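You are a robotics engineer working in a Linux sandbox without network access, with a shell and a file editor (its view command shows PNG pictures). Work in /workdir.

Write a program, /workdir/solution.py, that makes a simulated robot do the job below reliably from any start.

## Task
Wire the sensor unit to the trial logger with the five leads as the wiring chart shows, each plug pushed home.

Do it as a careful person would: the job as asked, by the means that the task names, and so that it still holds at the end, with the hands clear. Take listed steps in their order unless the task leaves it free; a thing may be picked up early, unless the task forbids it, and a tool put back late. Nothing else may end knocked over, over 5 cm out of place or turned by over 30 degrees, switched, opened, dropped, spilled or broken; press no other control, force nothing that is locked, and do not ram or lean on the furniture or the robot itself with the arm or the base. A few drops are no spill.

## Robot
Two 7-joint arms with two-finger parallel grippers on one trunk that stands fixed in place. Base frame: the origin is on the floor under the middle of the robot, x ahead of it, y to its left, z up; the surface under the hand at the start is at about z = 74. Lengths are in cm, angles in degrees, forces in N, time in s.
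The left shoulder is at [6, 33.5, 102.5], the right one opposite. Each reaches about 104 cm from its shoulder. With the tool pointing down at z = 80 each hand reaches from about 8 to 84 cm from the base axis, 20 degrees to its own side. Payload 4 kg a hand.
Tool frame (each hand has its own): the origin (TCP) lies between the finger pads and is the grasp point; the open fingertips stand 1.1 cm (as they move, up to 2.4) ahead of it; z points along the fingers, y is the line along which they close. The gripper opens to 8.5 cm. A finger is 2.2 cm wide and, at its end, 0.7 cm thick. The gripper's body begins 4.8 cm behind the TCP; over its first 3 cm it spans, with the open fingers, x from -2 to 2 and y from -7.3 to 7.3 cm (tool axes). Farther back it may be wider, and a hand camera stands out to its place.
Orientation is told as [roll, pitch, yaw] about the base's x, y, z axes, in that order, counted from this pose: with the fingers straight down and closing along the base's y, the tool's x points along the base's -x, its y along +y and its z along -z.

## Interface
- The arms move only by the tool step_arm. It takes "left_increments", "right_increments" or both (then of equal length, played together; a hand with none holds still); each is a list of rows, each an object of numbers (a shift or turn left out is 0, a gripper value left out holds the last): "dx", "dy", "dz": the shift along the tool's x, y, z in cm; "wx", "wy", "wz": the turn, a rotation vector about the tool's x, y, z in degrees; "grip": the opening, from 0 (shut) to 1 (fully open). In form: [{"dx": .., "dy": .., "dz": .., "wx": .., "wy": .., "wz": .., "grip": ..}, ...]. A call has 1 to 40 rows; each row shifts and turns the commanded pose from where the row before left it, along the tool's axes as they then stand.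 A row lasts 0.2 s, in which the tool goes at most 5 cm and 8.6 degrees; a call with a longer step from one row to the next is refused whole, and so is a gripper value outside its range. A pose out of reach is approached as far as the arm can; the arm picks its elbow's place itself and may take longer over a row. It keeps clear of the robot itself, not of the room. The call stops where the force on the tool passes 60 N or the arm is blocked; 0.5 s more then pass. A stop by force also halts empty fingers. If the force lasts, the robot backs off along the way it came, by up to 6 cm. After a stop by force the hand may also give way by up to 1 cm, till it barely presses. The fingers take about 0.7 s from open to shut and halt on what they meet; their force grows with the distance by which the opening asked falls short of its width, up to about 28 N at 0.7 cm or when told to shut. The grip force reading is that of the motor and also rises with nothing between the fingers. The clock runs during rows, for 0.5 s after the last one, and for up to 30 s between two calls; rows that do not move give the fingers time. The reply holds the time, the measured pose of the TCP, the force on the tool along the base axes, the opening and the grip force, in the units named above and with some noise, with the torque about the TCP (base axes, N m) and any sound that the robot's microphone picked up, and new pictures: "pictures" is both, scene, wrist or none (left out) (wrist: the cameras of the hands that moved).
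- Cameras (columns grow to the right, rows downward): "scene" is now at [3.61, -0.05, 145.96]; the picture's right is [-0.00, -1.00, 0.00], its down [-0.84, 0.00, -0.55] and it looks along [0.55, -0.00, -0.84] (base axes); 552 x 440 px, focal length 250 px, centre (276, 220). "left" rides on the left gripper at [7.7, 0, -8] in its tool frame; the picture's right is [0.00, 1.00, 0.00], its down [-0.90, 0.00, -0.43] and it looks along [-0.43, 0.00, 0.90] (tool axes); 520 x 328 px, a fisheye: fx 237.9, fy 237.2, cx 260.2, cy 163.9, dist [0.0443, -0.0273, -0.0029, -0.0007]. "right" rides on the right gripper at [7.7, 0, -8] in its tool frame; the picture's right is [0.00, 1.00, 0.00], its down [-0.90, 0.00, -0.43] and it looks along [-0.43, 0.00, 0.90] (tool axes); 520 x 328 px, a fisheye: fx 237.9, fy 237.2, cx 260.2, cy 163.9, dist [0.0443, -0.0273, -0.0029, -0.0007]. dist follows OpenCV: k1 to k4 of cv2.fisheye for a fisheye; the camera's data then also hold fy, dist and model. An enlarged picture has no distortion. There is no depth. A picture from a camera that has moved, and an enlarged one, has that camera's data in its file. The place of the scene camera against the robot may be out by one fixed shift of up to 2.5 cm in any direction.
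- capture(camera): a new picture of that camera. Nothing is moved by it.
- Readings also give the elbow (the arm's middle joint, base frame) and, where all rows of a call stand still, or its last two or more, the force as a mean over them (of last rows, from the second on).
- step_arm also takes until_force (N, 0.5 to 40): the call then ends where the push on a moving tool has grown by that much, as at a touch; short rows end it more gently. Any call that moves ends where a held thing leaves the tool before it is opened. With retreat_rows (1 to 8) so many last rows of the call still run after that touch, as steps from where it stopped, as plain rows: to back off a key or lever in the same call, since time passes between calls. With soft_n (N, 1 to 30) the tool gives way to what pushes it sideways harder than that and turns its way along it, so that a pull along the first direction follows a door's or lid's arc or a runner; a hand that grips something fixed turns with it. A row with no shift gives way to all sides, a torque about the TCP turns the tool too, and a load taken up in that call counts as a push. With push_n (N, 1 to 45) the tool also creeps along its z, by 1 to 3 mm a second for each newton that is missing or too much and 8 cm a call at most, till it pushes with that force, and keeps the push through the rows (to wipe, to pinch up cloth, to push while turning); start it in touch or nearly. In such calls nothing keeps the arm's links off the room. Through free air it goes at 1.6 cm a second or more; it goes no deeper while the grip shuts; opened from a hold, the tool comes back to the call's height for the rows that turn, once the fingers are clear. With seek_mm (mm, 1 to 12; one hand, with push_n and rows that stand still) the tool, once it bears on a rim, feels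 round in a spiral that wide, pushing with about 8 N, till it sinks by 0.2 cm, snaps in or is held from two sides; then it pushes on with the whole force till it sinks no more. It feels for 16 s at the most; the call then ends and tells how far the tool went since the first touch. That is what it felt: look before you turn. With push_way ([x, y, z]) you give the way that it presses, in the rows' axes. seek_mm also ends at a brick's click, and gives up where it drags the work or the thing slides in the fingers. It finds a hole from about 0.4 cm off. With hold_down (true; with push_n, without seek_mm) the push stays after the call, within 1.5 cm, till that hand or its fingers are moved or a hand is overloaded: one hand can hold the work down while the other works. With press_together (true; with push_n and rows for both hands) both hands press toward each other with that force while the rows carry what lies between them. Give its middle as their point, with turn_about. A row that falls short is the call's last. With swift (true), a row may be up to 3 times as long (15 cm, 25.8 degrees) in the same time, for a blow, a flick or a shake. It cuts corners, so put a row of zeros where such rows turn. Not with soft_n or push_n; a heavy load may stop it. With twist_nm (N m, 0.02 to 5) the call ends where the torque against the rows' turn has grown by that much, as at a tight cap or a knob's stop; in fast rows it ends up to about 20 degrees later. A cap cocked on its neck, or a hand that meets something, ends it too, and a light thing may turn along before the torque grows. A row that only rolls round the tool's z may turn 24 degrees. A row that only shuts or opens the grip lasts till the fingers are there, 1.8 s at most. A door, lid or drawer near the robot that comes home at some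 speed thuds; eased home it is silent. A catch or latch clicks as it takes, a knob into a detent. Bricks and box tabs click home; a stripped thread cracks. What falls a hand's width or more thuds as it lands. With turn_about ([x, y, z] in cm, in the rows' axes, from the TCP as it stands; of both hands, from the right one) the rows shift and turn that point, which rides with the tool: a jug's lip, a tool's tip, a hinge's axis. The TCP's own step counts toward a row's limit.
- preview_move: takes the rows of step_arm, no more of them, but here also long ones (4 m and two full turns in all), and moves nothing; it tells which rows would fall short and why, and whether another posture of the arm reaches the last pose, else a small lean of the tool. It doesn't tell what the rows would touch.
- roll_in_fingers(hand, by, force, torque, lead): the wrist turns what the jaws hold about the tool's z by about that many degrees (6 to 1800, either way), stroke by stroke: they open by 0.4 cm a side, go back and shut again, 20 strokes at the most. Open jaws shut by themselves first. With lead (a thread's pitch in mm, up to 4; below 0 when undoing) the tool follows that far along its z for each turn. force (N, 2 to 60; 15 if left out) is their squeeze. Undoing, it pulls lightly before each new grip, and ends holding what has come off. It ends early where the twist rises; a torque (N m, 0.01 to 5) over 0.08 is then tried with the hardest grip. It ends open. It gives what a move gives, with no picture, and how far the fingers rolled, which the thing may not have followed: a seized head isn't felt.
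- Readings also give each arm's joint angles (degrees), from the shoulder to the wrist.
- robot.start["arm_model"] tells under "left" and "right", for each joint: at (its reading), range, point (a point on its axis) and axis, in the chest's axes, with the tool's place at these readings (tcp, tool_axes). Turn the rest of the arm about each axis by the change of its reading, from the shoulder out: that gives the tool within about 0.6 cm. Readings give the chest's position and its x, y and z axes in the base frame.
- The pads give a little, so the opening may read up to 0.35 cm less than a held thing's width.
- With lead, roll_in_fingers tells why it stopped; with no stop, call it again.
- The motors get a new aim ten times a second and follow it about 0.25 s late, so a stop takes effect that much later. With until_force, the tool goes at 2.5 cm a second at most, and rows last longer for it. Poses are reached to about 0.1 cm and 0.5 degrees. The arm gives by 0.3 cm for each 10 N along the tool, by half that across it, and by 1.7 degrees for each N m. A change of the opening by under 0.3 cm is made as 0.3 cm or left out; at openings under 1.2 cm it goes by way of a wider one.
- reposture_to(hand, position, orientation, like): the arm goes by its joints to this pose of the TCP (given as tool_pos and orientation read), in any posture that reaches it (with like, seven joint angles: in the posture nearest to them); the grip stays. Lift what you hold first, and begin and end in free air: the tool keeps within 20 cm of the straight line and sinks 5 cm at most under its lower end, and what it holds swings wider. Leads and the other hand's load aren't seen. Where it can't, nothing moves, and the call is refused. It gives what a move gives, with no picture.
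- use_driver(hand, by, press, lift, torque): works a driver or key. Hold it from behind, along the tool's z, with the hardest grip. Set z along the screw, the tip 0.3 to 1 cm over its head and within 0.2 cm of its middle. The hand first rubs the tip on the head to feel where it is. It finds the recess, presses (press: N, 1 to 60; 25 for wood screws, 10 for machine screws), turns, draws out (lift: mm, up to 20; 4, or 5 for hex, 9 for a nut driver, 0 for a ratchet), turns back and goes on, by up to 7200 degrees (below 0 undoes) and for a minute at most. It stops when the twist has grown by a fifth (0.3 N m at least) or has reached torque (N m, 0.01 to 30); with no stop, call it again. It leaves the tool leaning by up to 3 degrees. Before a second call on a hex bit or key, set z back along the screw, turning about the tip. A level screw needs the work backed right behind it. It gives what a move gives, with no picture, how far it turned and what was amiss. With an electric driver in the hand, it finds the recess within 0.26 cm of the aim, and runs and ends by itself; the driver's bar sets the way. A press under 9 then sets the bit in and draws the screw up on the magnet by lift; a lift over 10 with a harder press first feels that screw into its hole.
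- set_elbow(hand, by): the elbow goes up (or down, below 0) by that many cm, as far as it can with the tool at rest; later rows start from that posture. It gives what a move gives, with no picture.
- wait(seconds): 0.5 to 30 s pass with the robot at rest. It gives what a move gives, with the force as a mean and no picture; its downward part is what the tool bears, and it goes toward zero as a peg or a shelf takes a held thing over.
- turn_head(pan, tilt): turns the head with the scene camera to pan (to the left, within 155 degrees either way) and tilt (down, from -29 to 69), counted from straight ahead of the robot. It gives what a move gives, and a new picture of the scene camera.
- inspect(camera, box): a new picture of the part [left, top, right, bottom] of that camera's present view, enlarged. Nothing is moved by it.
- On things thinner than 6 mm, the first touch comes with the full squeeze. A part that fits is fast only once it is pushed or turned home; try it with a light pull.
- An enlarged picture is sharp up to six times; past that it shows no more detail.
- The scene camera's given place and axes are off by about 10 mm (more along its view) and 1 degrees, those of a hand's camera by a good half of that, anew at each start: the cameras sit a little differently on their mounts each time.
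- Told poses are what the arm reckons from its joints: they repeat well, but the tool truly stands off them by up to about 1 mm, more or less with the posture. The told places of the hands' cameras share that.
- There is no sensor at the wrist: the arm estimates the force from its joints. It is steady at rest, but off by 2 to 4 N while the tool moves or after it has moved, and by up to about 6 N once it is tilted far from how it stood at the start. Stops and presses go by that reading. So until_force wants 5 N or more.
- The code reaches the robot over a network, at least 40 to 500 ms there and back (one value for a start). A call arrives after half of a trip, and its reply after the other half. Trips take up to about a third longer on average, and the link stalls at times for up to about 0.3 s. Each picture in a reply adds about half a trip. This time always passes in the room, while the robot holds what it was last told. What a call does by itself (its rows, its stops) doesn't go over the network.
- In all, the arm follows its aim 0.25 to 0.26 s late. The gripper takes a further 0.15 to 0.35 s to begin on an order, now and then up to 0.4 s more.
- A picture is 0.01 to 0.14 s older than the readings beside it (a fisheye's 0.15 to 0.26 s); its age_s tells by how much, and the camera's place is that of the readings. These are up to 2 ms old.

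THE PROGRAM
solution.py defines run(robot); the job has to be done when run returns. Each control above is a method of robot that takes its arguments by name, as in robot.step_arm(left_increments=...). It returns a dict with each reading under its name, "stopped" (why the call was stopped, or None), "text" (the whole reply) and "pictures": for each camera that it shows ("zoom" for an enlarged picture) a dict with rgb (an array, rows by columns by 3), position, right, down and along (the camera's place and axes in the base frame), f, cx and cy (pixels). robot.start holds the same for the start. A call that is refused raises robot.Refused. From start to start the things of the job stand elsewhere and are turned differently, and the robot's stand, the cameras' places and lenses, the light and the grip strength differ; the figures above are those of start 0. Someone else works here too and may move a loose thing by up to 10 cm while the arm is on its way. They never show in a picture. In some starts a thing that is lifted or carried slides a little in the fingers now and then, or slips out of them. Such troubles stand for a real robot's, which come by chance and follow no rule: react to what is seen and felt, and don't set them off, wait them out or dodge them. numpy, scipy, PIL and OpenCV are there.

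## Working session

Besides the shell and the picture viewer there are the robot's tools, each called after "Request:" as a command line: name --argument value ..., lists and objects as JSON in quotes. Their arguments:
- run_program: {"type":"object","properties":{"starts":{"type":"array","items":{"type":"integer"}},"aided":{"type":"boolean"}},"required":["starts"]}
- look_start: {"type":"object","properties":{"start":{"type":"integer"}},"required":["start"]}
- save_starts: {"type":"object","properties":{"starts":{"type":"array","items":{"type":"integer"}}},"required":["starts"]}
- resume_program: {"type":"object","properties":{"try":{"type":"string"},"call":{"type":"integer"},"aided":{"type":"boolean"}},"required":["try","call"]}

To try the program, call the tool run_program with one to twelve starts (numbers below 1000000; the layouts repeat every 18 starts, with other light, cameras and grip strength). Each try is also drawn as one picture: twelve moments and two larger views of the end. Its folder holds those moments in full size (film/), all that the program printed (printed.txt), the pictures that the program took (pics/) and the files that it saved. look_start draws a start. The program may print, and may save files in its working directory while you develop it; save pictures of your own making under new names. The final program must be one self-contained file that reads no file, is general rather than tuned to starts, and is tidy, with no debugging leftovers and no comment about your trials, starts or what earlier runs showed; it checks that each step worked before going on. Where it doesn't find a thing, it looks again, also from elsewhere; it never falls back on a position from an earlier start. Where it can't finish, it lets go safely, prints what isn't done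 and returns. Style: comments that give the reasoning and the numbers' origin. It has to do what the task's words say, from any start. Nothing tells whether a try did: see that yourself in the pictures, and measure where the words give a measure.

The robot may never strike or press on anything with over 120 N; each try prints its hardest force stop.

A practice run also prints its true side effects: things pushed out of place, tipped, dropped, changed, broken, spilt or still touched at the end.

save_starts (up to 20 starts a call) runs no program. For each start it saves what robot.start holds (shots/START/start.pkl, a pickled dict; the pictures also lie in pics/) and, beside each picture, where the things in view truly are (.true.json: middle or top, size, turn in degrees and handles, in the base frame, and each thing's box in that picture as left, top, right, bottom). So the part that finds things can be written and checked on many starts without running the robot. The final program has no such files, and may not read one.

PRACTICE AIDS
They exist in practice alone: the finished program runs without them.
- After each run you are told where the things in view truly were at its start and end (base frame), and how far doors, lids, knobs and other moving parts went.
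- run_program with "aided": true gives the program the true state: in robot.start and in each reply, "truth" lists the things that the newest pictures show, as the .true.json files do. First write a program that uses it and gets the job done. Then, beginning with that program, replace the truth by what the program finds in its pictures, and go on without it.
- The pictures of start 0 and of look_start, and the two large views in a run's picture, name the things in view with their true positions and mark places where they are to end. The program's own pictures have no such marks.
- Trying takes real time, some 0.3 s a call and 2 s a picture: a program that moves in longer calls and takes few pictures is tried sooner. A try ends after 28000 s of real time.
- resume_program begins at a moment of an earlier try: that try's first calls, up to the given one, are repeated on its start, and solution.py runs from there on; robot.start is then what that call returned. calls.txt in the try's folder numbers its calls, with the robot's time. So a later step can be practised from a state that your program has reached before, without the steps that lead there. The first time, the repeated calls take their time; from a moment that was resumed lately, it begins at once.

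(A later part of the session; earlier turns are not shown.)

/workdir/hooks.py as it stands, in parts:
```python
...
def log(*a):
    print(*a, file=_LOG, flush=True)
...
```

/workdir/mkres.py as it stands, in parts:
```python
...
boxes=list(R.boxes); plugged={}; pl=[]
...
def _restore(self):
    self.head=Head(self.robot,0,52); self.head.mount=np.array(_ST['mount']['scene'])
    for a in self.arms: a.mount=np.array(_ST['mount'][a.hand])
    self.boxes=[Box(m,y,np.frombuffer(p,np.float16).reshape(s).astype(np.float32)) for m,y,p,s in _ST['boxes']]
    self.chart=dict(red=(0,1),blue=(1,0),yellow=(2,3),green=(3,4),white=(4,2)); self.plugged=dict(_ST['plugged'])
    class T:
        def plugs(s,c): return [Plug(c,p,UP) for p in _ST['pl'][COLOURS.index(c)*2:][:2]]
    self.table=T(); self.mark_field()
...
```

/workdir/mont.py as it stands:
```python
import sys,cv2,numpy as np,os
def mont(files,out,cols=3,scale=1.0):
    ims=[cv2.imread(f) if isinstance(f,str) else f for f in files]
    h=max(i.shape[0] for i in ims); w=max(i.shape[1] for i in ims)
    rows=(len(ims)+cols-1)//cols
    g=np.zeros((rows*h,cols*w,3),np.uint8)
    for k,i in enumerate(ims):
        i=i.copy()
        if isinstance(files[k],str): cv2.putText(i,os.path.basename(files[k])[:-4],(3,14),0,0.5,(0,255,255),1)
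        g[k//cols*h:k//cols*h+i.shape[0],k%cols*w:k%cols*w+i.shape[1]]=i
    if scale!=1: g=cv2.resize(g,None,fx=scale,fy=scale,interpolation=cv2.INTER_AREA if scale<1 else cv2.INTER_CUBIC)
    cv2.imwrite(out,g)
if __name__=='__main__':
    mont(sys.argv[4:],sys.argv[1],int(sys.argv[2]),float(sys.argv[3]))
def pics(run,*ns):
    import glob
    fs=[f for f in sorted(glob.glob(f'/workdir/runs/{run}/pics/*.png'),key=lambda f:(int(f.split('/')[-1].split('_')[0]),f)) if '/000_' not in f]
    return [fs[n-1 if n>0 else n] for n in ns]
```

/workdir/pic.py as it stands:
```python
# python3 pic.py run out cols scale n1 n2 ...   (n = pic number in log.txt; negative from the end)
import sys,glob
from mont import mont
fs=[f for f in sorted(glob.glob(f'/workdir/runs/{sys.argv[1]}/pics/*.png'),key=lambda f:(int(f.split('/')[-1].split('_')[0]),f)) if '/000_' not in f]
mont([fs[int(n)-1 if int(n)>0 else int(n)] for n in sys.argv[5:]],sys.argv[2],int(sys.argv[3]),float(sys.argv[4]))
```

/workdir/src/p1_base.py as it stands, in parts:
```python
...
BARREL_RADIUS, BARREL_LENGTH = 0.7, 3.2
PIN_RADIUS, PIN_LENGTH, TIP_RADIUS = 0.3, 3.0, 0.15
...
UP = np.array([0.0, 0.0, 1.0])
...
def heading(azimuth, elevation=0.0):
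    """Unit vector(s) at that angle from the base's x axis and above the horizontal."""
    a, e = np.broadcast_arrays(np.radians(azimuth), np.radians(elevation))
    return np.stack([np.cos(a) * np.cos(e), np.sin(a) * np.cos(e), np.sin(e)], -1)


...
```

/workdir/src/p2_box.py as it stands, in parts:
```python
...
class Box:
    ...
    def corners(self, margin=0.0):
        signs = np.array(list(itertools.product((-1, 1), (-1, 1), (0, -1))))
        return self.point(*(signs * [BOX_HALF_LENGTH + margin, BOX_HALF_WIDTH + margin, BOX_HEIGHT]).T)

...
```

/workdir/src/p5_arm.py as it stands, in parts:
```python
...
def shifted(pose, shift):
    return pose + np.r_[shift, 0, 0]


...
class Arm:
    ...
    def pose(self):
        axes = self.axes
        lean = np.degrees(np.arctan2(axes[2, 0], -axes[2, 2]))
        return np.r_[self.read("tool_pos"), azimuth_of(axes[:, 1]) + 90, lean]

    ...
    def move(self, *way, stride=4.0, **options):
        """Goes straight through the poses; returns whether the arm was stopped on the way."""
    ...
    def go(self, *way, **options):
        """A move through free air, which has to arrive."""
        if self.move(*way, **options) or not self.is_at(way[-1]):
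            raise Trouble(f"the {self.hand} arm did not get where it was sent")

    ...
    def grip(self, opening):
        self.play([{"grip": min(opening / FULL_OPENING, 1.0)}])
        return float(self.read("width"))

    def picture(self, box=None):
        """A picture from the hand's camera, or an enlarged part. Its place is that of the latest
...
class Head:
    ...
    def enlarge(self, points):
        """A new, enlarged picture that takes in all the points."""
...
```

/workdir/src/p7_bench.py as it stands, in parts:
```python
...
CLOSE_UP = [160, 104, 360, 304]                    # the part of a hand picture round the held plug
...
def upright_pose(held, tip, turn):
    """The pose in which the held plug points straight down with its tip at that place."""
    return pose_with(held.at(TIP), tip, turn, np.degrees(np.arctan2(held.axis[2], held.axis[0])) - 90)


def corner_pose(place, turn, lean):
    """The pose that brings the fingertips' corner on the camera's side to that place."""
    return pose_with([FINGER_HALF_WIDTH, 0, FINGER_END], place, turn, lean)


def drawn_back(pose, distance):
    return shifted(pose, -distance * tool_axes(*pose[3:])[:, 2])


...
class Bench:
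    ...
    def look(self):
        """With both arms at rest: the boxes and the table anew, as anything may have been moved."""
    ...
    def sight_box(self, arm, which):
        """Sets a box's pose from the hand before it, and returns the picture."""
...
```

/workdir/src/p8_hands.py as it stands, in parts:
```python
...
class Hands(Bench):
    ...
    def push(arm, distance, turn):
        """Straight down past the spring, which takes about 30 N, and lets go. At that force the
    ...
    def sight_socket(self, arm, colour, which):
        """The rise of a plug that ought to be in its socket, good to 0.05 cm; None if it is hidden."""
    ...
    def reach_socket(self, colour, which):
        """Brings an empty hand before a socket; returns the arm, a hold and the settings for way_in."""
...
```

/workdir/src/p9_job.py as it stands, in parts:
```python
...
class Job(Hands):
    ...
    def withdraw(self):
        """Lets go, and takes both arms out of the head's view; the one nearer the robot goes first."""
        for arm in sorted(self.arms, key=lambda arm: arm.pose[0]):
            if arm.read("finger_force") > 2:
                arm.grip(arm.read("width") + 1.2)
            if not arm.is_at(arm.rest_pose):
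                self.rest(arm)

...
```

View /workdir/v/a.png

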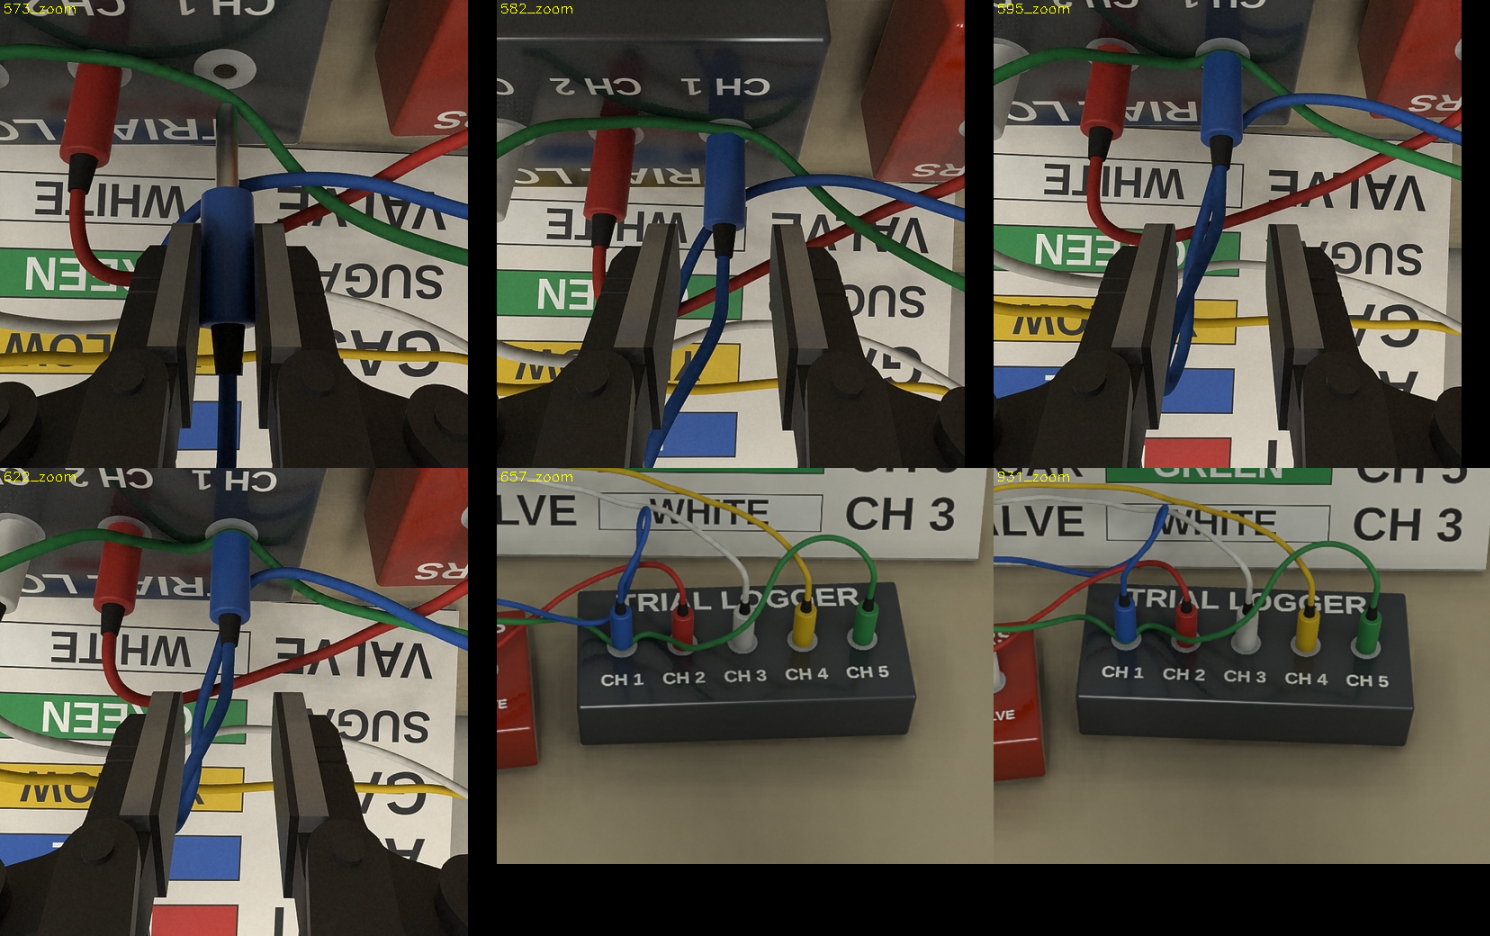

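```bash
cd /workdir && cat mkres.py; cat build.sh; sed -n 570,600p runs/042_start131407/calls.txt | cut -c1-200; sed -n 895,941p runs/042_start131407/log.txt | cut -c1-200
```

```text
# python3 mkres.py run call [extra.py] : builds solution.py that restores the Job from the log and goes on
import sys,subprocess,base64
from replay import *
run,call=sys.argv[1],int(sys.argv[2])
R=Replay(run); L=R.L
end=next((i for i,l in enumerate(L) if re.match(r'   #(\d+) ',l) and int(l.split()[0][1:])>call),len(L))
boxes=list(R.boxes); plugged={}; pl=[]
for i,l in enumerate(L[:end]):
    if l.startswith('  = follow_box') or (l.startswith('  = solve_sightings') and i>70):
        b=R.box(l); k=int(np.argmin([np.linalg.norm(b.middle-x.middle) for x in boxes])); boxes[k]=boxes[k].moved(b.middle,b.yaw)
    m=re.match(r'>> see_home \[(\w+) (\w+) (\d)',l)
    if m: plugged[m[2],int(m[3])]=True
for i in R.find('  = sight_lead')[:5]: pl+=[eval(x) for x in re.findall(r'<\w+ (\[.*?\])',L[i])]
st=dict(boxes=[(b.middle.tolist(),b.yaw,b.print.astype(np.float16).tobytes(),b.print.shape) for b in boxes],plugged=plugged,mount={k:v.tolist() for k,v in R.mount.items()},pl=pl)
open('res_.py','w').write(f'''
import pickle as _pk, base64 as _b64
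_ST=_pk.loads(_b64.b64decode({base64.b64encode(pickle.dumps(st))!r}))
def _restore(self):
    self.head=Head(self.robot,0,52); self.head.mount=np.array(_ST['mount']['scene'])
    for a in self.arms: a.mount=np.array(_ST['mount'][a.hand])
    self.boxes=[Box(m,y,np.frombuffer(p,np.float16).reshape(s).astype(np.float32)) for m,y,p,s in _ST['boxes']]
    self.chart=dict(red=(0,1),blue=(1,0),yellow=(2,3),green=(3,4),white=(4,2)); self.plugged=dict(_ST['plugged'])
    class T:
        def plugs(s,c): return [Plug(c,p,UP) for p in _ST['pl'][COLOURS.index(c)*2:][:2]]
    self.table=T(); self.mark_field()
def _go(self):
    self.withdraw(); self.look()
    n=0
    while n<_STEPS and self.attempt(self.step) is not False:
        self.look(); n+=1
_STEPS=99
def _work(self):
    _restore(self); _go(self)
Job.work=_work
Job.report=lambda self:None
''')
subprocess.run(['./build.sh','res_.py']+sys.argv[3:])
#!/bin/bash
cd /workdir
cat src/p*.py > solution.py
[ "$1" = final ] || cat hooks.py "$@" >> solution.py
python3 -c "import ast;ast.parse(open('/workdir/solution.py').read())" && wc -l solution.py
570 1174.6 s step_arm
571 1177.0 s step_arm
572 1178.8 s step_arm
573 1180.2 s step_arm
574 1181.3 s step_arm
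575 1182.5 s step_arm
576 1184.2 s step_arm
577 1185.0 s step_arm
578 1185.8 s step_arm
579 1187.4 s step_arm
580 1188.9 s step_arm
581 1189.7 s step_arm
582 1189.8 s inspect
583 1191.1 s step_arm
584 1193.4 s step_arm
585 1195.2 s step_arm
586 1196.6 s step_arm
587 1197.4 s step_arm
588 1198.8 s step_arm
589 1200.7 s step_arm
590 1201.5 s step_arm
591 1202.3 s step_arm
592 1204.0 s step_arm
593 1205.4 s step_arm
594 1206.2 s step_arm
595 1206.3 s inspect
596 1208.1 s step_arm
597 1213.7 s reposture_to
598 1217.7 s reposture_to
599 1220.2 s reposture_to
600 1220.3 s inspect
   #499 inspect scene pic121
   #500 inspect scene pic122
  = follow_box [<box [54.53, 22.11, 78.82] -82.5> 0.73]
  = follow_box [<box [57.69, -2.92, 78.82] -85.3> 0.67]
  = sight_lead L(0 blue {1:<blue [38.92, -5.42, 74.7] az-100.0 el0.0>} None)
  = options blue laying_anew1:38 lifting_over1:88 plugging1:6 crowd [0.00]
>> plug_in [<blue [38.92, -5.42, 74.7] az-100.0 el0.0> 1 [112.04 left <blue [-0.16, 0.0, 2.62] az0.0 el50.0> [-21,57,-66,114,6,19,72]v [3,42,-66,99,63,67,86]v [-175.22 7 20]]]
>> take [left [-21,57,-66,114,6,19,72]v <blue [-0.16, 0.0, 2.62] az0.0 el50.0> <blue [38.92, -5.42, 74.7] az-100.0 el0.0>]
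   #501 repo t1084.6 l [68.42,16.88,112.84] o36.2,-130.7 F[-0.2,-0.5,-1.6] w2.62/0.0 q[-37,34,-77,104,-80,-32,54] 
   #502 repo t1086.5 l [59.03,-0.67,120.35] o47.4,-154.5 F[0.2,0.9,-0.7] w2.62/0.1 q[-36,39,-90,108,-59,-19,55] 
   #503 repo t1090.6 l [39.25,-3.49,89.46] o50.0,79.8 F[0.4,-0.3,-1.8] w2.62/0.1 q[-21,57,-66,114,6,18,72] 
   #504 step t1092.1 l [39.7,-0.61,83.5] o50.0,79.9 F[-0.1,-0.3,-1.1] w5.55/0.0 q[-23,65,-62,116,11,15,76] 
   #506 capture left pic123
  = fit_plug [<blue [38.86, -5.37, 74.68] az-94.5 el-0.2> 0.91]
  = sight_plug <blue [38.86, -5.37, 74.68] az-94.5 el-0.0>
   #507 step t1094.5 l [39.71,-0.61,83.51] o49.9,79.9 F[-0.2,-0.4,-1.2] w2.77/0.0 q[-23,65,-62,116,11,15,76] 
   #508 step t1095.4 l [39.08,-3.46,81.55] o50.1,86.0 F[-0.6,-0.6,-0.9] w2.77/0.1 q[-17,65,-58,119,9,3,73] 
   #509 step t1098.0 l [39.03,-3.51,76.45] o50.0,85.2 F[-0.7,0.0,-0.2] w2.77/0.1 q[-15,72,-53,120,13,-3,75] 
   #510 step t1099.4 l [39.01,-3.51,76.44] o50.0,85.3 F[-0.6,-0.1,-0.2] w1.41/26.5 q[-15,72,-53,120,13,-3,75] 
  = take [39.01,-3.47,76.48,-94.49,50.0]
   #511 step t1100.7 l [39.01,-3.41,80.5] o50.0,85.8 F[-0.8,0.2,-2.5] w1.41/27.0 q[-17,66,-56,120,11,1,72] 
   #513 inspect left pic124
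  = fit_plug [<blue [38.9, -5.2, 78.67] az-93.6 el-1.2> 0.90]
  = fit_plug [<blue [38.89, -5.17, 78.79] az-93.3 el-6.9> 1.00]
  = measure_hold <blue [-0.16, -0.02, 2.44] az-1.9 el56.9>
   #514 step t1103.0 l [38.98,-3.5,89.53] o49.7,85.2 F[0.0,-0.6,-1.9] w1.41/26.7 q[-21,55,-65,119,6,11,67] 
   #515 repo t1105.4 l [42.81,1.02,90.69] o15.9,32.3 F[-0.9,-1.0,-2.2] w1.41/26.3 q[-15,45,-66,107,31,37,86] 
   #516 repo t1107.9 l [48.7,4.49,93.41] o-12.9,4.9 F[0.0,-0.5,-2.5] w1.41/27.1 q[2,44,-66,92,56,70,95] 
>> enter_socket [left <blue [-0.16, -0.02, 2.44] az-1.9 el56.9> 1 -175.22]
>> sight_box [left 1]
   #518 capture left pic125
  = follow_box [<box [57.64, -2.86, 78.82] -85.4> 0.45]
  = solve_sightings [[0.2,-0.56,1.13,0.19,0.14,0.06] [<box [57.68, -2.87, 78.79] -85.0>] 0.18]
  = refine_box None
  = sight_box .
   #519 step t1110.6 l [55.51,5.09,86.73] o-33.3,4.3 F[-1.0,-1.3,-0.4] w1.41/25.9 q[11,46,-50,105,86,57,69] 
   #521 inspect left pic126
  = fit_plug [<blue [56.97, 5.24, 84.78] az-90.1 el-89.2> 0.99]
  = fit_plug [<blue [56.97, 5.24, 84.77] az-95.2 el-89.2> 0.98]
  = measure_hold <blue [-0.15, 0.02, 2.44] az-2.0 el56.7>
  = solve_sightings [[0.2,-0.56,1.13,0.19,0.14,0.06] [<box [57.68, -2.85, 78.79] -85.1>] 0.09]
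  = refine_box None
   #522 step t1112.8 l [55.52,5.11,85.98] o-33.2,5.2 F[0.8,-1.0,-0.7] w1.41/26.8 q[10,47,-50,105,87,57,67] 
   #523 step t1115.4 l [55.59,4.96,84.06] o-34.0,4.3 F[1.1,-1.9,0.3] w1.37/26.8 q[12,49,-48,106,91,56,64] [S:ose now lies on the row's line, as far along as the tool got] | stopped in row 8 (left hand
  = enter_socket 1.28
>> push [left 1.72 -175.22]
   #524 step t1116.6 l [55.71,4.94,82.29] o-35.6,5.2 F[2.7,3.2,27.4] w1.41/27.0 q[14,51,-45,108,96,56,57] 
```

```bash
cd /workdir && cat src/p5_arm.py | sed -n 1,330p
```

```text
# ---------------------------------------------------------------------------
# The arms. A pose is [x, y, z, turn, lean]: `turn` is the azimuth of the camera's side of the
# hand, and `lean` tilts the fingers from straight down toward that side. They always close level.
# ---------------------------------------------------------------------------
FULL_OPENING = 8.5
FINGER_END, FINGER_HALF_WIDTH = 2.35, 1.1          # tool z and x of the nearly shut fingers' corners
CAMERA, CAMERA_AXIS = np.array([7.7, 0.0, -8.0]), np.array([-0.43, 0.0, 0.90])
# Beside the table and out of the head's view. With the elbow outward and the wrist bent this way,
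# the joints are mid-range at both the table and the sockets. The two arms' angles are the same.
REST_POSE, REST_JOINTS = np.array([42.0, 54.0, 102.0, 115.0, 28.0]), np.array([-46, 28, -50, 93, -135, -86, 48])


def tool_axes(turn, lean):
    x, z = heading(turn, lean), heading(turn, lean - 90)
    return np.stack([x, np.cross(z, x), z], 1)


def pose_with(tool_point, place, turn, lean):
    """The pose that brings a point of the tool frame to a place."""
    return np.r_[place - tool_axes(turn, lean) @ tool_point, turn, lean]


def shifted(pose, shift):
    return pose + np.r_[shift, 0, 0]


def viewing_pose(place, turn, lean, distance):
    return pose_with(CAMERA + distance * CAMERA_AXIS, place, turn, lean)


def hand_shape(opening, fine=True):
    """Points on the hand in the tool frame. Pads, linkage, body, wrist and camera are taken as
    tapering blocks: middle x, half x, z and half y at one end, z and half y at the other."""
    w = opening / 2
    blocks = ((0, 1.1, FINGER_END, w + 0.7, 1.2, w + 0.7), (0, 1.1, 1.2, w + 1.8, -1.7, w + 3.0),
              (0, 1.3, -1.7, w + 3.0, -6.4, 6.4 + w / 4), (0, 2.0, -4.8, 4.0, -8.0, 6.0),
              (0, 4.0, -8.0, 4.0, -14.0, 4.0), (8.3, 1.4, -7.8, 1.4, -10.6, 1.4),
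              (4.0, 3.5, -13.0, 4.5, -18.0, 4.5), (0, 5.5, -20.0, 5.5, -36.0, 5.5))
    grid = ((-1, 0, 1), np.linspace(-1, 1, 5), np.linspace(0, 1, 4)) if fine else ((-1, 1), (-1, 1), (0, 1))
    u, v, t = np.array(list(itertools.product(*grid))).T
    return np.vstack([np.c_[x + half_x * u, v * (y0 + t * (y1 - y0)), z0 + t * (z1 - z0)]
                      for x, half_x, z0, y0, z1, y1 in blocks])


def hand_at(pose, opening):
    return pose[:3] + hand_shape(opening) @ tool_axes(*pose[3:]).T


def between(start, goal, stride, swing):
    """Poses from after `start` to `goal`, at most `stride` cm and `swing` degrees apart."""
    change = goal - start
    count = max(np.linalg.norm(change[:3]) / stride, np.linalg.norm(change[3:]) / swing, 1)
    return np.linspace(start, goal, int(np.ceil(count)) + 1)[1:]


class Linkage:
    """The arm's kinematics, for many postures (rows of seven joint angles) at once. The robot
    picks its own elbow along rows and can run into a joint's end on long ways, so postures are
    chosen here, and long ways are gone by the joints."""

    def __init__(self, model, chest):
        self.zero, self.limits = np.array(model["at"]), np.array(model["range"])
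        self.points, self.axes = np.array(model["point"]) + chest, unit(model["axis"])
        self.tcp, self.tool = np.array(model["tcp"]) + chest, np.array(model["tool_axes"]).T

    def forward(self, postures):
        """The tool's place and axes, and the joints' places and axes."""
        turn, shift = np.tile(np.eye(3), (len(postures), 1, 1)), np.zeros((len(postures), 3))
        points, axes = [], []
        for point, axis, angles in zip(self.points, self.axes, np.radians(postures - self.zero).T):
            points.append(turn @ point + shift)
            axes.append(turn @ axis)
            turn = turn @ Rotation.from_rotvec(angles[:, None] * axis).as_matrix()
            shift = points[-1] - turn @ point
        return turn @ self.tcp + shift, turn @ self.tool, np.stack(points, 1), np.stack(axes, 1)

    def solve(self, postures, pose, rounds):
        """The nearest postures with the tool at a pose, and which of them got there."""
        goal = tool_axes(*pose[3:])
        for _ in range(rounds):
            tcp, tool, points, axes = self.forward(postures)
            # 30 cm, the hand's length, count as much as one radian.
            error = np.c_[(pose[:3] - tcp) / 30, Rotation.from_matrix(goal @ tool.transpose(0, 2, 1)).as_rotvec()]
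            slopes = np.concatenate([np.cross(axes, tcp[:, None] - points) / 30, axes], 2)
            step = slopes @ np.linalg.solve(slopes.transpose(0, 2, 1) @ slopes + 1e-3 * np.eye(6), error[..., None])
            postures = postures + np.degrees(step[..., 0] / np.maximum(np.abs(step).max(1) / 0.6, 1))
        return postures, np.abs(error).max(1) < 0.01

    def strain(self, postures):
        """A cost for being near a joint's end, a stretched wrist or shoulder (where small moves
        of the tool swing the whole arm), the head, or the cords on the table."""
        room = np.minimum(postures - self.limits[:, 0], self.limits[:, 1] - postures)
        room[:, 3] = np.minimum(room[:, 3] - 8, 2.5 * (self.limits[3, 1] - postures[:, 3]))
        elbow = self.forward(postures)[2][:, 3]
        room = np.c_[room, 2 * (np.hypot(elbow[:, 0], elbow[:, 1]) - 25), elbow[:, 2] - 95].min(1)
        stretch = np.maximum(0, 25 - np.abs(postures[:, [1, 5]])).sum(1)
        flipped = postures[:, 1] < 0
        return np.where(room < 4, np.inf, np.maximum(0, 30 - room) ** 2 / 10 + stretch + 30 * flipped)

    def postures(self, way):
        """Postures at the first pose from which rows can lead through the others, with their cost."""
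        seeds = np.random.default_rng(0).uniform([-120, 5, -120, 30, -180, -110, -180],
                                                 [120, 100, 120, 140, 180, 110, 180], (160, 7))
        starts, there = self.solve(seeds, way[0], 22)
        starts = wrap(starts)[there & np.isfinite(self.strain(wrap(starts)))]
        if len(starts) == 0:
            return starts, np.zeros(0)
        postures, cost = starts, self.strain(starts)
        for pose in np.vstack([between(a, b, 5, 8) for a, b in itertools.pairwise(way)]):
            postures, there = self.solve(postures, pose, 4)
            cost = np.where(there, np.maximum(cost, self.strain(postures)), np.inf)
        kept = []
        for k in np.argsort(cost)[:np.isfinite(cost).sum()]:
            if all(np.abs(starts[k] - starts[other]).max() > 15 for other in kept):
                kept.append(k)
        return starts[kept], cost[kept]


class Arm:
    def __init__(self, robot, hand):
        self.robot, self.hand, self.side = robot, hand, SIDE[hand]
        self.rest_pose = REST_POSE * [1, self.side, 1, self.side, 1]
        self.linkage = Linkage(robot.start["arm_model"][hand], robot.start["chest position"])
        self.mount = np.zeros(6)
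        self.reply = robot.start
        self.stops = []                            # where a swing met something; later ones keep away

    def read(self, name):
        return np.array(self.reply[f"{self.hand}_{name}"])

    @property
    def posture(self):
        return self.read("joint angles")

    @property
    def axes(self):
        return Rotation.from_euler("xyz", self.read("orientation"), degrees=True).as_matrix() * [-1, 1, -1]

    @property
    def pose(self):
        axes = self.axes
        lean = np.degrees(np.arctan2(axes[2, 0], -axes[2, 2]))
        return np.r_[self.read("tool_pos"), azimuth_of(axes[:, 1]) + 90, lean]

    def in_room(self, plug):
        """A plug that is given in the tool frame, in the base frame."""
        return Plug(plug.colour, self.read("tool_pos") + self.axes @ plug.middle, self.axes @ plug.axis)

    def in_tool(self, plug):
        return Plug(plug.colour, (plug.middle - self.read("tool_pos")) @ self.axes, plug.axis @ self.axes)

    def play(self, rows, **options):
        self.reply = self.robot.step_arm(**{f"{self.hand}_increments": rows}, **options)

    def follow(self, frames, opening=None, **options):
        """Goes by rows through (place, axes) pairs; returns whether the arm was stopped on the way."""
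        rows = []
        for (place, axes), (new_place, new_axes) in itertools.pairwise([(self.read("tool_pos"), self.axes), *frames]):
            step = np.r_[(new_place - place) @ axes, Rotation.from_matrix(axes.T @ new_axes).as_rotvec(degrees=True)]
            rows.append(dict(zip(("dx", "dy", "dz", "wx", "wy", "wz"), step.tolist())))
        if opening is not None:
            rows[0]["grip"] = opening / FULL_OPENING
        for done in range(0, len(rows), 40):       # a call takes 40 rows
            self.play(rows[done:done + 40], **options)
            if self.reply["stopped"]:
                return True
        return False

    def move(self, *way, stride=4.0, **options):
        """Goes straight through the poses; returns whether the arm was stopped on the way."""
        poses = [self.pose]
        askew = Rotation.from_matrix(tool_axes(*poses[0][3:]).T @ self.axes).as_rotvec()
        for goal in way:
            turn = poses[-1][3] + wrap(goal[3] - poses[-1][3])
            poses += list(between(poses[-1], np.r_[goal[:3], turn, goal[4]], stride, 6.0))
        # A swing that was cut short leaves the fingers out of level; that is undone by 2 degrees a row.
        count = int(np.degrees(np.linalg.norm(askew)) / 2)
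        level = [(poses[0][:3], tool_axes(*poses[0][3:]) @ Rotation.from_rotvec(askew * k / (count + 1)).as_matrix())
                 for k in range(count, 0, -1)]
        return self.follow(level + [(pose[:3], tool_axes(*pose[3:])) for pose in poses[1:]], **options)

    def is_at(self, pose):
        return np.linalg.norm(self.pose[:3] - pose[:3]) < 1.2 and np.abs(wrap(self.pose - pose)[3:]).max() < 4

    def go(self, *way, **options):
        """A move through free air, which has to arrive."""
        if self.move(*way, **options) or not self.is_at(way[-1]):
            raise Trouble(f"the {self.hand} arm did not get where it was sent")

    def reposture(self, place, axes, posture):
        """Returns whether the robot found a way."""
        angles = Rotation.from_matrix(axes * [-1, 1, -1]).as_euler("xyz", degrees=True)
        with suppress(self.robot.Refused):
            self.reply = self.robot.reposture_to(hand=self.hand, position=place.tolist(),
                                                 orientation=angles.tolist(), like=posture.tolist())
            return True
        return False

    def swing(self, postures, pose):
        """A long move by the joints, through the postures to the pose. It goes in legs on which the
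        tool keeps near a straight line, as the robot would otherwise make detours of its own. A
        leg that the robot refuses is halved, or else gone by rows."""
        for posture in postures:
            path = np.linspace(self.posture, posture, 13)
            places, axes, _, _ = self.linkage.forward(path)
            if posture is postures[-1]:
                places[-1], axes[-1] = pose[:3], tool_axes(*pose[3:])
            here = 0
            while here < 12:
                far = max(k for k in range(here + 1, 13)
                          if distance_to_segment(places[here:k + 1], places[here], places[k]).max() < 12
                          and places[here:k + 1, 2].min() > places[[here, k], 2].min() - 3)
                for goal in sorted({far, (here + far + 1) // 2}, reverse=True):
                    if self.reposture(places[goal], axes[goal], path[goal]):
                        break
                else:
                    count = int(np.abs(path[goal] - self.posture).sum() / 3) + 2
                    self.follow(zip(*self.linkage.forward(np.linspace(self.posture, path[goal], count))[:2]))
                if self.reply["stopped"]:
                    self.stops.append(self.read("tool_pos"))
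                    raise Trouble(f"the {self.hand} arm was stopped on its way")
                here = goal
        if not self.is_at(pose):
            self.go(pose)

    def grip(self, opening):
        self.play([{"grip": min(opening / FULL_OPENING, 1.0)}])
        return float(self.read("width"))

    def picture(self, box=None):
        """A picture from the hand's camera, or an enlarged part. Its place is that of the latest
        readings while the picture is a quarter second older, so the arm first comes to rest."""
        self.play([{}])
        if box is None:
            return Picture(self.robot.capture(camera=self.hand)["pictures"][self.hand], self.mount)
        return Picture(self.robot.inspect(camera=self.hand, box=box)["pictures"]["zoom"], self.mount)


class Head:
    def __init__(self, robot, pan, tilt):
        self.robot, self.mount = robot, np.zeros(6)
        self.whole = robot.turn_head(pan=pan, tilt=tilt)["pictures"]["scene"]

    def enlarge(self, points):
        """A new, enlarged picture that takes in all the points."""
        whole = Picture(self.whole, self.mount)
        pixels = whole.project(np.reshape(points, (-1, 3)))
        size = np.array(whole.rgb.shape[1::-1])
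        half = size / 2 * np.clip((np.ptp(pixels, axis=0) / size).max(), 1 / 6, 1)
        middle = np.clip((pixels.min(0) + pixels.max(0)) / 2, half, size - half)
        box = [int(v) for v in np.r_[middle - half, middle + half]]
        return Picture(self.robot.inspect(camera="scene", box=box)["pictures"]["zoom"], self.mount)
```

```bash
cd /workdir && cat > x_rake.py <<'EOF'

def _work(self):
    _restore(self)
    arm = self.arms[0]
    self.sight_box(arm, 1)
    socket, turn = self.socket("blue", 1), -175.2
    lean = arm.pose[4]
    self.sight_socket(arm, "blue", 1)
    begin, finish = (corner_pose(socket + ahead * heading(turn), turn, arm.pose[4]) for ahead in (-2.2, 2.8))
    arm.go(shifted(begin, 4 * UP), stride=1.5)
    arm.move(begin, stride=0.5, until_force=8)
    arm.picture(CLOSE_UP)
    arm.move(finish, stride=0.5, until_force=14)
    arm.picture(CLOSE_UP)
    arm.move(shifted(arm.pose, 4 * UP), stride=1.0)
    rise = self.sight_socket(arm, "blue", 1)
    arm.go(corner_pose(socket + (BARREL_LENGTH + rise + 0.3) * UP, turn, lean), stride=1.5)
    arm.grip(0.5)
    self.push(arm, rise + 1.3, turn)
    self.sight_socket(arm, "blue", 1)
Job.work=_work
EOF
python3 mkres.py 042_start131407 530 x_rake.py
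```

```text
2089 solution.py
```

Request:
resume_program --try "042_start131407" --call 530

```text
start 131407: the program ran to its end; ended at 1123 s after 3 calls; force stops 0; side effects: none; picture: runs/043_start131407/film.png
truly, at the start (base frame, cm): red lead middle [36.2, 3.3, 74.3]; red plug middle [35.2, 28.2, 74.7], turned -178.0 degrees; red plug middle [37.2, -21.6, 74.7], turned 3.0 degrees; blue lead middle [48.5, 14.7, 74.3]; blue plug middle [48.5, 39.6, 74.8], turned 15.0 degrees; blue plug middle [48.1, -10.2, 74.7], turned 179.0 degrees; yellow lead middle [25.7, 12.3, 74.3]; yellow plug middle [24.8, 37.1, 74.7], turned -178.0 degrees; yellow plug middle [26.7, -12.6, 74.7], turned 3.0 degrees; green lead middle [45.7, 1.6, 74.3]; green plug middle [41.9, 26.2, 74.7], turned -172.0 degrees; green plug middle [49.6, -23.0, 74.7], turned 9.0 degrees; white lead middle [31.6, 4.1, 74.3]; white plug middle [30.3, 28.9, 74.7], turned -177.0 degrees; white plug middle [33.0, -20.8, 74.7], turned 4.0 degrees; trial logger middle [57.7, -2.9, 76.4], turned -85.0 degrees
truly, at the end (base frame, cm): red lead middle [55.8, 17.9, 83.6]; red plug middle [53.6, 30.1, 79.4], turned 68.0 degrees; red plug middle [57.4, 1.1, 79.4], turned 177.0 degrees; blue lead middle [56.2, 10.9, 84.0]; blue plug middle [54.1, 26.1, 79.4], turned 52.0 degrees; blue plug middle [57.0, 5.1, 79.4], turned 32.0 degrees; yellow lead middle [62.3, 9.0, 86.6]; yellow plug middle [54.6, 22.2, 79.4], turned 18.0 degrees; yellow plug middle [58.1, -6.9, 79.4], turned 158.0 degrees; green lead middle [57.1, 2.3, 83.2]; green plug middle [55.1, 18.2, 79.8], turned -3.0 degrees; green plug middle [58.4, -10.9, 79.4], turned -170.0 degrees; white lead middle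 [61.8, 9.9, 86.3]; white plug middle [55.6, 14.2, 79.4], turned 16.0 degrees; white plug middle [57.7, -2.9, 79.4], turned -172.0 degrees; trial logger middle [57.7, -2.9, 76.4], turned -85.0 degrees
16, in g
    try: r = f(*a, **k)
             ~^^^^^^^^^
  File "solution.py", line 1329, in sight_box
    raise Trouble("the box is not where it was")
<run_path>.Trouble: the box is not where it was
```

```bash
cd /workdir && cat > x_rake.py <<'EOF'

def _work(self):
    _restore(self)
    arm = self.arms[0]
    arm.move(shifted(arm.pose, [-5, 0, 7]))
    self.withdraw(); self.look()
    self.head.enlarge(self.boxes[0].corners(2))
    arm, held, settings = self.reach_socket("green", 0)
    arm.go(drawn_back(upright_pose(held, self.socket("green", 0) - PIN_LENGTH * UP, settings[0]), 5))
    self.sight_socket(arm, "green", 0)
    log("settings", settings, arm.hand)
Job.work=_work
EOF
python3 mkres.py 042_start131407 530 x_rake.py
```

```text
2080 solution.py
```

Request:
resume_program --try "042_start131407" --call 530

```text
start 131407: the program ran to its end; ended at 1156 s after 17 calls; force stops 0; side effects: none; picture: runs/044_start131407/film.png
truly, at the start (base frame, cm): red lead middle [36.2, 3.3, 74.3]; red plug middle [35.2, 28.2, 74.7], turned -178.0 degrees; red plug middle [37.2, -21.6, 74.7], turned 3.0 degrees; blue lead middle [48.5, 14.7, 74.3]; blue plug middle [48.5, 39.6, 74.8], turned 15.0 degrees; blue plug middle [48.1, -10.2, 74.7], turned 179.0 degrees; yellow lead middle [25.7, 12.3, 74.3]; yellow plug middle [24.8, 37.1, 74.7], turned -178.0 degrees; yellow plug middle [26.7, -12.6, 74.7], turned 3.0 degrees; green lead middle [45.7, 1.6, 74.3]; green plug middle [41.9, 26.2, 74.7], turned -172.0 degrees; green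 plug middle [49.6, -23.0, 74.7], turned 9.0 degrees; white lead middle [31.6, 4.1, 74.3]; white plug middle [30.3, 28.9, 74.7], turned -177.0 degrees; white plug middle [33.0, -20.8, 74.7], turned 4.0 degrees; trial logger middle [57.7, -2.9, 76.4], turned -85.0 degrees
truly, at the end (base frame, cm): red lead middle [55.8, 17.9, 83.6]; red plug middle [53.6, 30.1, 79.4], turned 68.0 degrees; red plug middle [57.4, 1.1, 79.4], turned 177.0 degrees; blue lead middle [56.2, 10.9, 84.0]; blue plug middle [54.1, 26.1, 79.4], turned 52.0 degrees; blue plug middle [57.0, 5.1, 79.4], turned 32.0 degrees; yellow lead middle [62.3, 9.0, 86.6]; yellow plug middle [54.6, 22.2, 79.4], turned 18.0 degrees; yellow plug middle [58.1, -6.9, 79.4], turned 158.0 degrees; green lead middle [57.1, 2.3, 83.2]; green plug middle [55.1, 18.2, 79.8], turned -3.0 degrees; green plug middle [58.4, -10.9, 79.4], turned -170.0 degrees; white lead middle [61.8, 9.9, 86.3]; white plug middle [55.6, 14.2, 79.4], turned 16.0 degrees; white plug middle [57.7, -2.9, 79.4], turned -172.0 degrees; sensor unit middle [54.6, 22.2, 76.4], turned -83.0 degrees
```

```bash
cd /workdir && tail -12 runs/044_start131407/log.txt | cut -c1-200; ls runs/044_start131407/pics | grep png; python3 pic.py 044_start131407 v/a.png 2 1.3 -3 -1
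```

```text
   #14 capture right pic6
  = follow_box [<box [54.48, 22.07, 78.82] -82.6> 0.57]
  = solve_sightings [[0.42,-0.41,0.24,0.0,-0.53,0.14] [<box [54.55, 22.09, 78.78] -82.5>] 0.13]
  = refine_box None
  = sight_box .
  = reach_socket [right <green [-0.16, 0.0, 2.62] az0.0 el50.0> [-172.50 9 0]]
   #15 step t1155.0 r [50.09,17.53,86.12] o-39.9,7.4 F[-0.8,0.0,-0.9] w2.17/0.0 q[35,60,-54,85,-85,-71,-111] 
   #17 inspect right pic7
  = fit_plug [<green [55.2, 18.16, 80.72] az-168.9 el-88.5> 0.98]
  = measure_rise 0.34
settings (-172.5, 9, 0) right
real 33.360727310180664 cpu 6.30148913
585_zoom.png
586_scene.png
591_zoom.png
592_zoom.png
593_zoom.png
594_zoom.png
599_right.png
602_zoom.png
```

View /workdir/v/a.png

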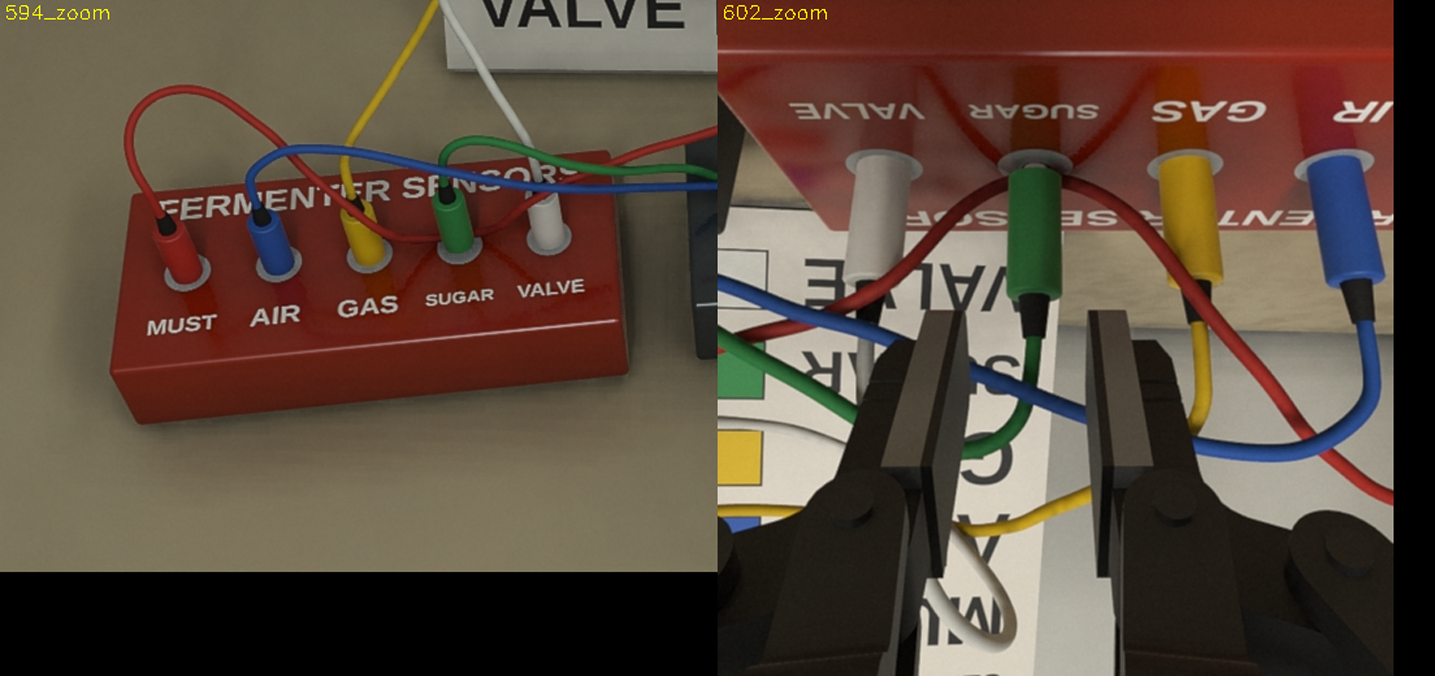

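```bash
cd /workdir && python3 pic.py 044_start131407 v/a.png 2 1.3 0 2
```

```text
(no output)
```

View /workdir/v/a.png

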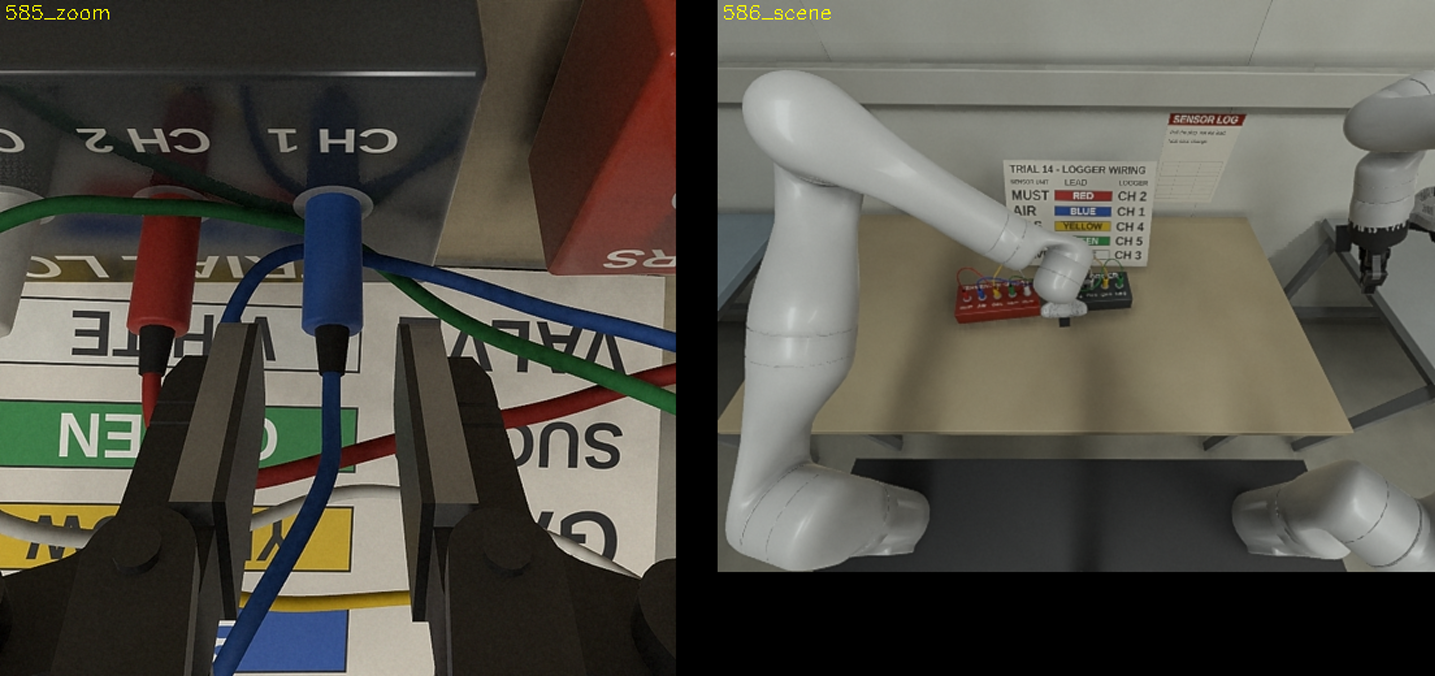

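```bash
cd /workdir && cat > x_rake.py <<'EOF'

def _work(self):
    _restore(self)
    arm = self.arms[0]
    arm.move(shifted(arm.pose, [-5, 0, 7]))
    self.withdraw(); self.look()
    colour, which = "red", 1
    arm, held, settings = self.reach_socket(colour, which)
    socket, turn = self.socket(colour, which), settings[0]
    seated = upright_pose(held, socket - PIN_LENGTH * UP, turn)
    arm.go(drawn_back(seated, 5))
    self.sight_socket(arm, colour, which)
    arm.go(seated, stride=1.5)
    arm.grip(0)
    arm.move(shifted(seated, 2.6 * UP), stride=4.9)
    arm.picture(CLOSE_UP)
    self.push(arm, 2.0, turn)
    self.sight_socket(arm, colour, which)
    log("settings", settings, arm.hand, socket)
Job.work=_work
EOF
python3 mkres.py 042_start131407 530 x_rake.py
```

```text
2088 solution.py
```

Request:
resume_program --try "042_start131407" --call 530

```text
start 131407: the program ran to its end; ended at 1168 s after 27 calls; force stops 0; side effects: none; picture: runs/045_start131407/film.png
truly, at the start (base frame, cm): red lead middle [36.2, 3.3, 74.3]; red plug middle [35.2, 28.2, 74.7], turned -178.0 degrees; red plug middle [37.2, -21.6, 74.7], turned 3.0 degrees; blue lead middle [48.5, 14.7, 74.3]; blue plug middle [48.5, 39.6, 74.8], turned 15.0 degrees; blue plug middle [48.1, -10.2, 74.7], turned 179.0 degrees; yellow lead middle [25.7, 12.3, 74.3]; yellow plug middle [24.8, 37.1, 74.7], turned -178.0 degrees; yellow plug middle [26.7, -12.6, 74.7], turned 3.0 degrees; green lead middle [45.7, 1.6, 74.3]; green plug middle [41.9, 26.2, 74.7], turned -172.0 degrees; green plug middle [49.6, -23.0, 74.7], turned 9.0 degrees; white lead middle [31.6, 4.1, 74.3]; white plug middle [30.3, 28.9, 74.7], turned -177.0 degrees; white plug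 middle [33.0, -20.8, 74.7], turned 4.0 degrees; trial logger middle [57.7, -2.9, 76.4], turned -85.0 degrees
truly, at the end (base frame, cm): red lead middle [55.9, 18.1, 84.0]; red plug middle [53.6, 30.1, 79.4], turned 68.0 degrees; red plug middle [57.5, 1.8, 81.3], turned 176.0 degrees; blue lead middle [56.3, 11.7, 84.6]; blue plug middle [54.1, 26.1, 79.4], turned 52.0 degrees; blue plug middle [57.1, 5.7, 79.4], turned 32.0 degrees; yellow lead middle [62.5, 9.3, 86.5]; yellow plug middle [54.6, 22.2, 79.4], turned 18.0 degrees; yellow plug middle [58.1, -6.2, 79.4], turned 158.0 degrees; green lead middle [57.2, 2.7, 83.3]; green plug middle [55.1, 18.2, 79.8], turned -3.0 degrees; green plug middle [58.4, -10.2, 79.4], turned -171.0 degrees; white lead middle [62.0, 10.3, 86.3]; white plug middle [55.6, 14.2, 79.4], turned 16.0 degrees; white plug middle [57.8, -2.2, 79.4], turned -172.0 degrees; trial logger middle [57.8, -2.2, 76.4], turned -85.0 degrees
```

```bash
cd /workdir && tail -24 runs/045_start131407/log.txt | cut -c1-200; python3 pic.py 045_start131407 v/a.png 3 1.0 -3 -2 -1
```

```text
  = follow_box [<box [57.71, -2.95, 78.79] -85.0> 0.53]
  = solve_sightings [[0.42,-0.41,0.24,0.0,-0.53,0.14] [<box [57.71, -2.92, 78.79] -85.0>] 0.05]
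  = refine_box None
  = sight_box .
  = reach_socket [right <red [-0.16, 0.0, 2.62] az0.0 el50.0> [-175.10 7 20]]
   #14 step t1153.8 r [52.33,0.7,86.1] o-39.9,4.6 F[-0.3,0.0,-2.2] w2.17/0.2 q[17,49,-52,111,-80,-61,-122] 
   #16 inspect right pic6
  = fit_plug [<red [57.42, 1.1, 80.37] az-145.5 el-88.5> 0.92]
  = measure_rise -0.02
   #17 step t1156.3 r [55.55,0.91,82.29] o-39.9,5.0 F[-0.3,-0.6,-2.3] w2.17/0.0 q[17,54,-48,107,-75,-59,-122] 
   #18 step t1157.7 r [55.54,0.91,82.29] o-39.9,5.0 F[0.3,0.0,-2.2] w1.37/26.8 q[17,54,-48,107,-75,-59,-122] 
   #19 step t1158.6 r [55.43,0.8,84.48] o-38.9,4.8 F[-0.7,-1.0,-18.7] w1.41/26.7 q[16,52,-50,106,-79,-59,-118] 
   #21 inspect right pic7
>> push [right 2.00 -175.10]
   #22 step t1161.5 r [55.53,1.48,83.23] o-42.6,4.9 F[0.0,2.6,13.3] w1.37/27.0 q[18,54,-48,108,-72,-60,-125] heard: pop
   #23 step t1162.4 r [55.54,1.48,83.24] o-42.1,5.1 F[0.8,5.0,4.6] w1.37/26.7 q[17,55,-49,108,-73,-61,-124] 
   #24 step t1164.9 r [55.55,1.59,83.82] o-42.8,5.5 F[-0.1,-0.8,-2.6] w2.17/0.0 q[18,54,-49,108,-73,-62,-124] 
   #25 step t1167.1 r [52.02,0.64,85.28] o-39.9,4.9 F[-0.4,-0.7,-1.7] w2.17/0.0 q[18,50,-51,111,-79,-61,-124] 
  = push False
   #27 inspect right pic8
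  = fit_plug [<red [57.54, 1.79, 82.32] az-156.1 el-87.9> 0.95]
  = measure_rise 1.92
settings (-175.1, 7, 20) right [57.36331633  1.06010341 78.79170512]
real 66.53056168556213 cpu 6.27727596
```

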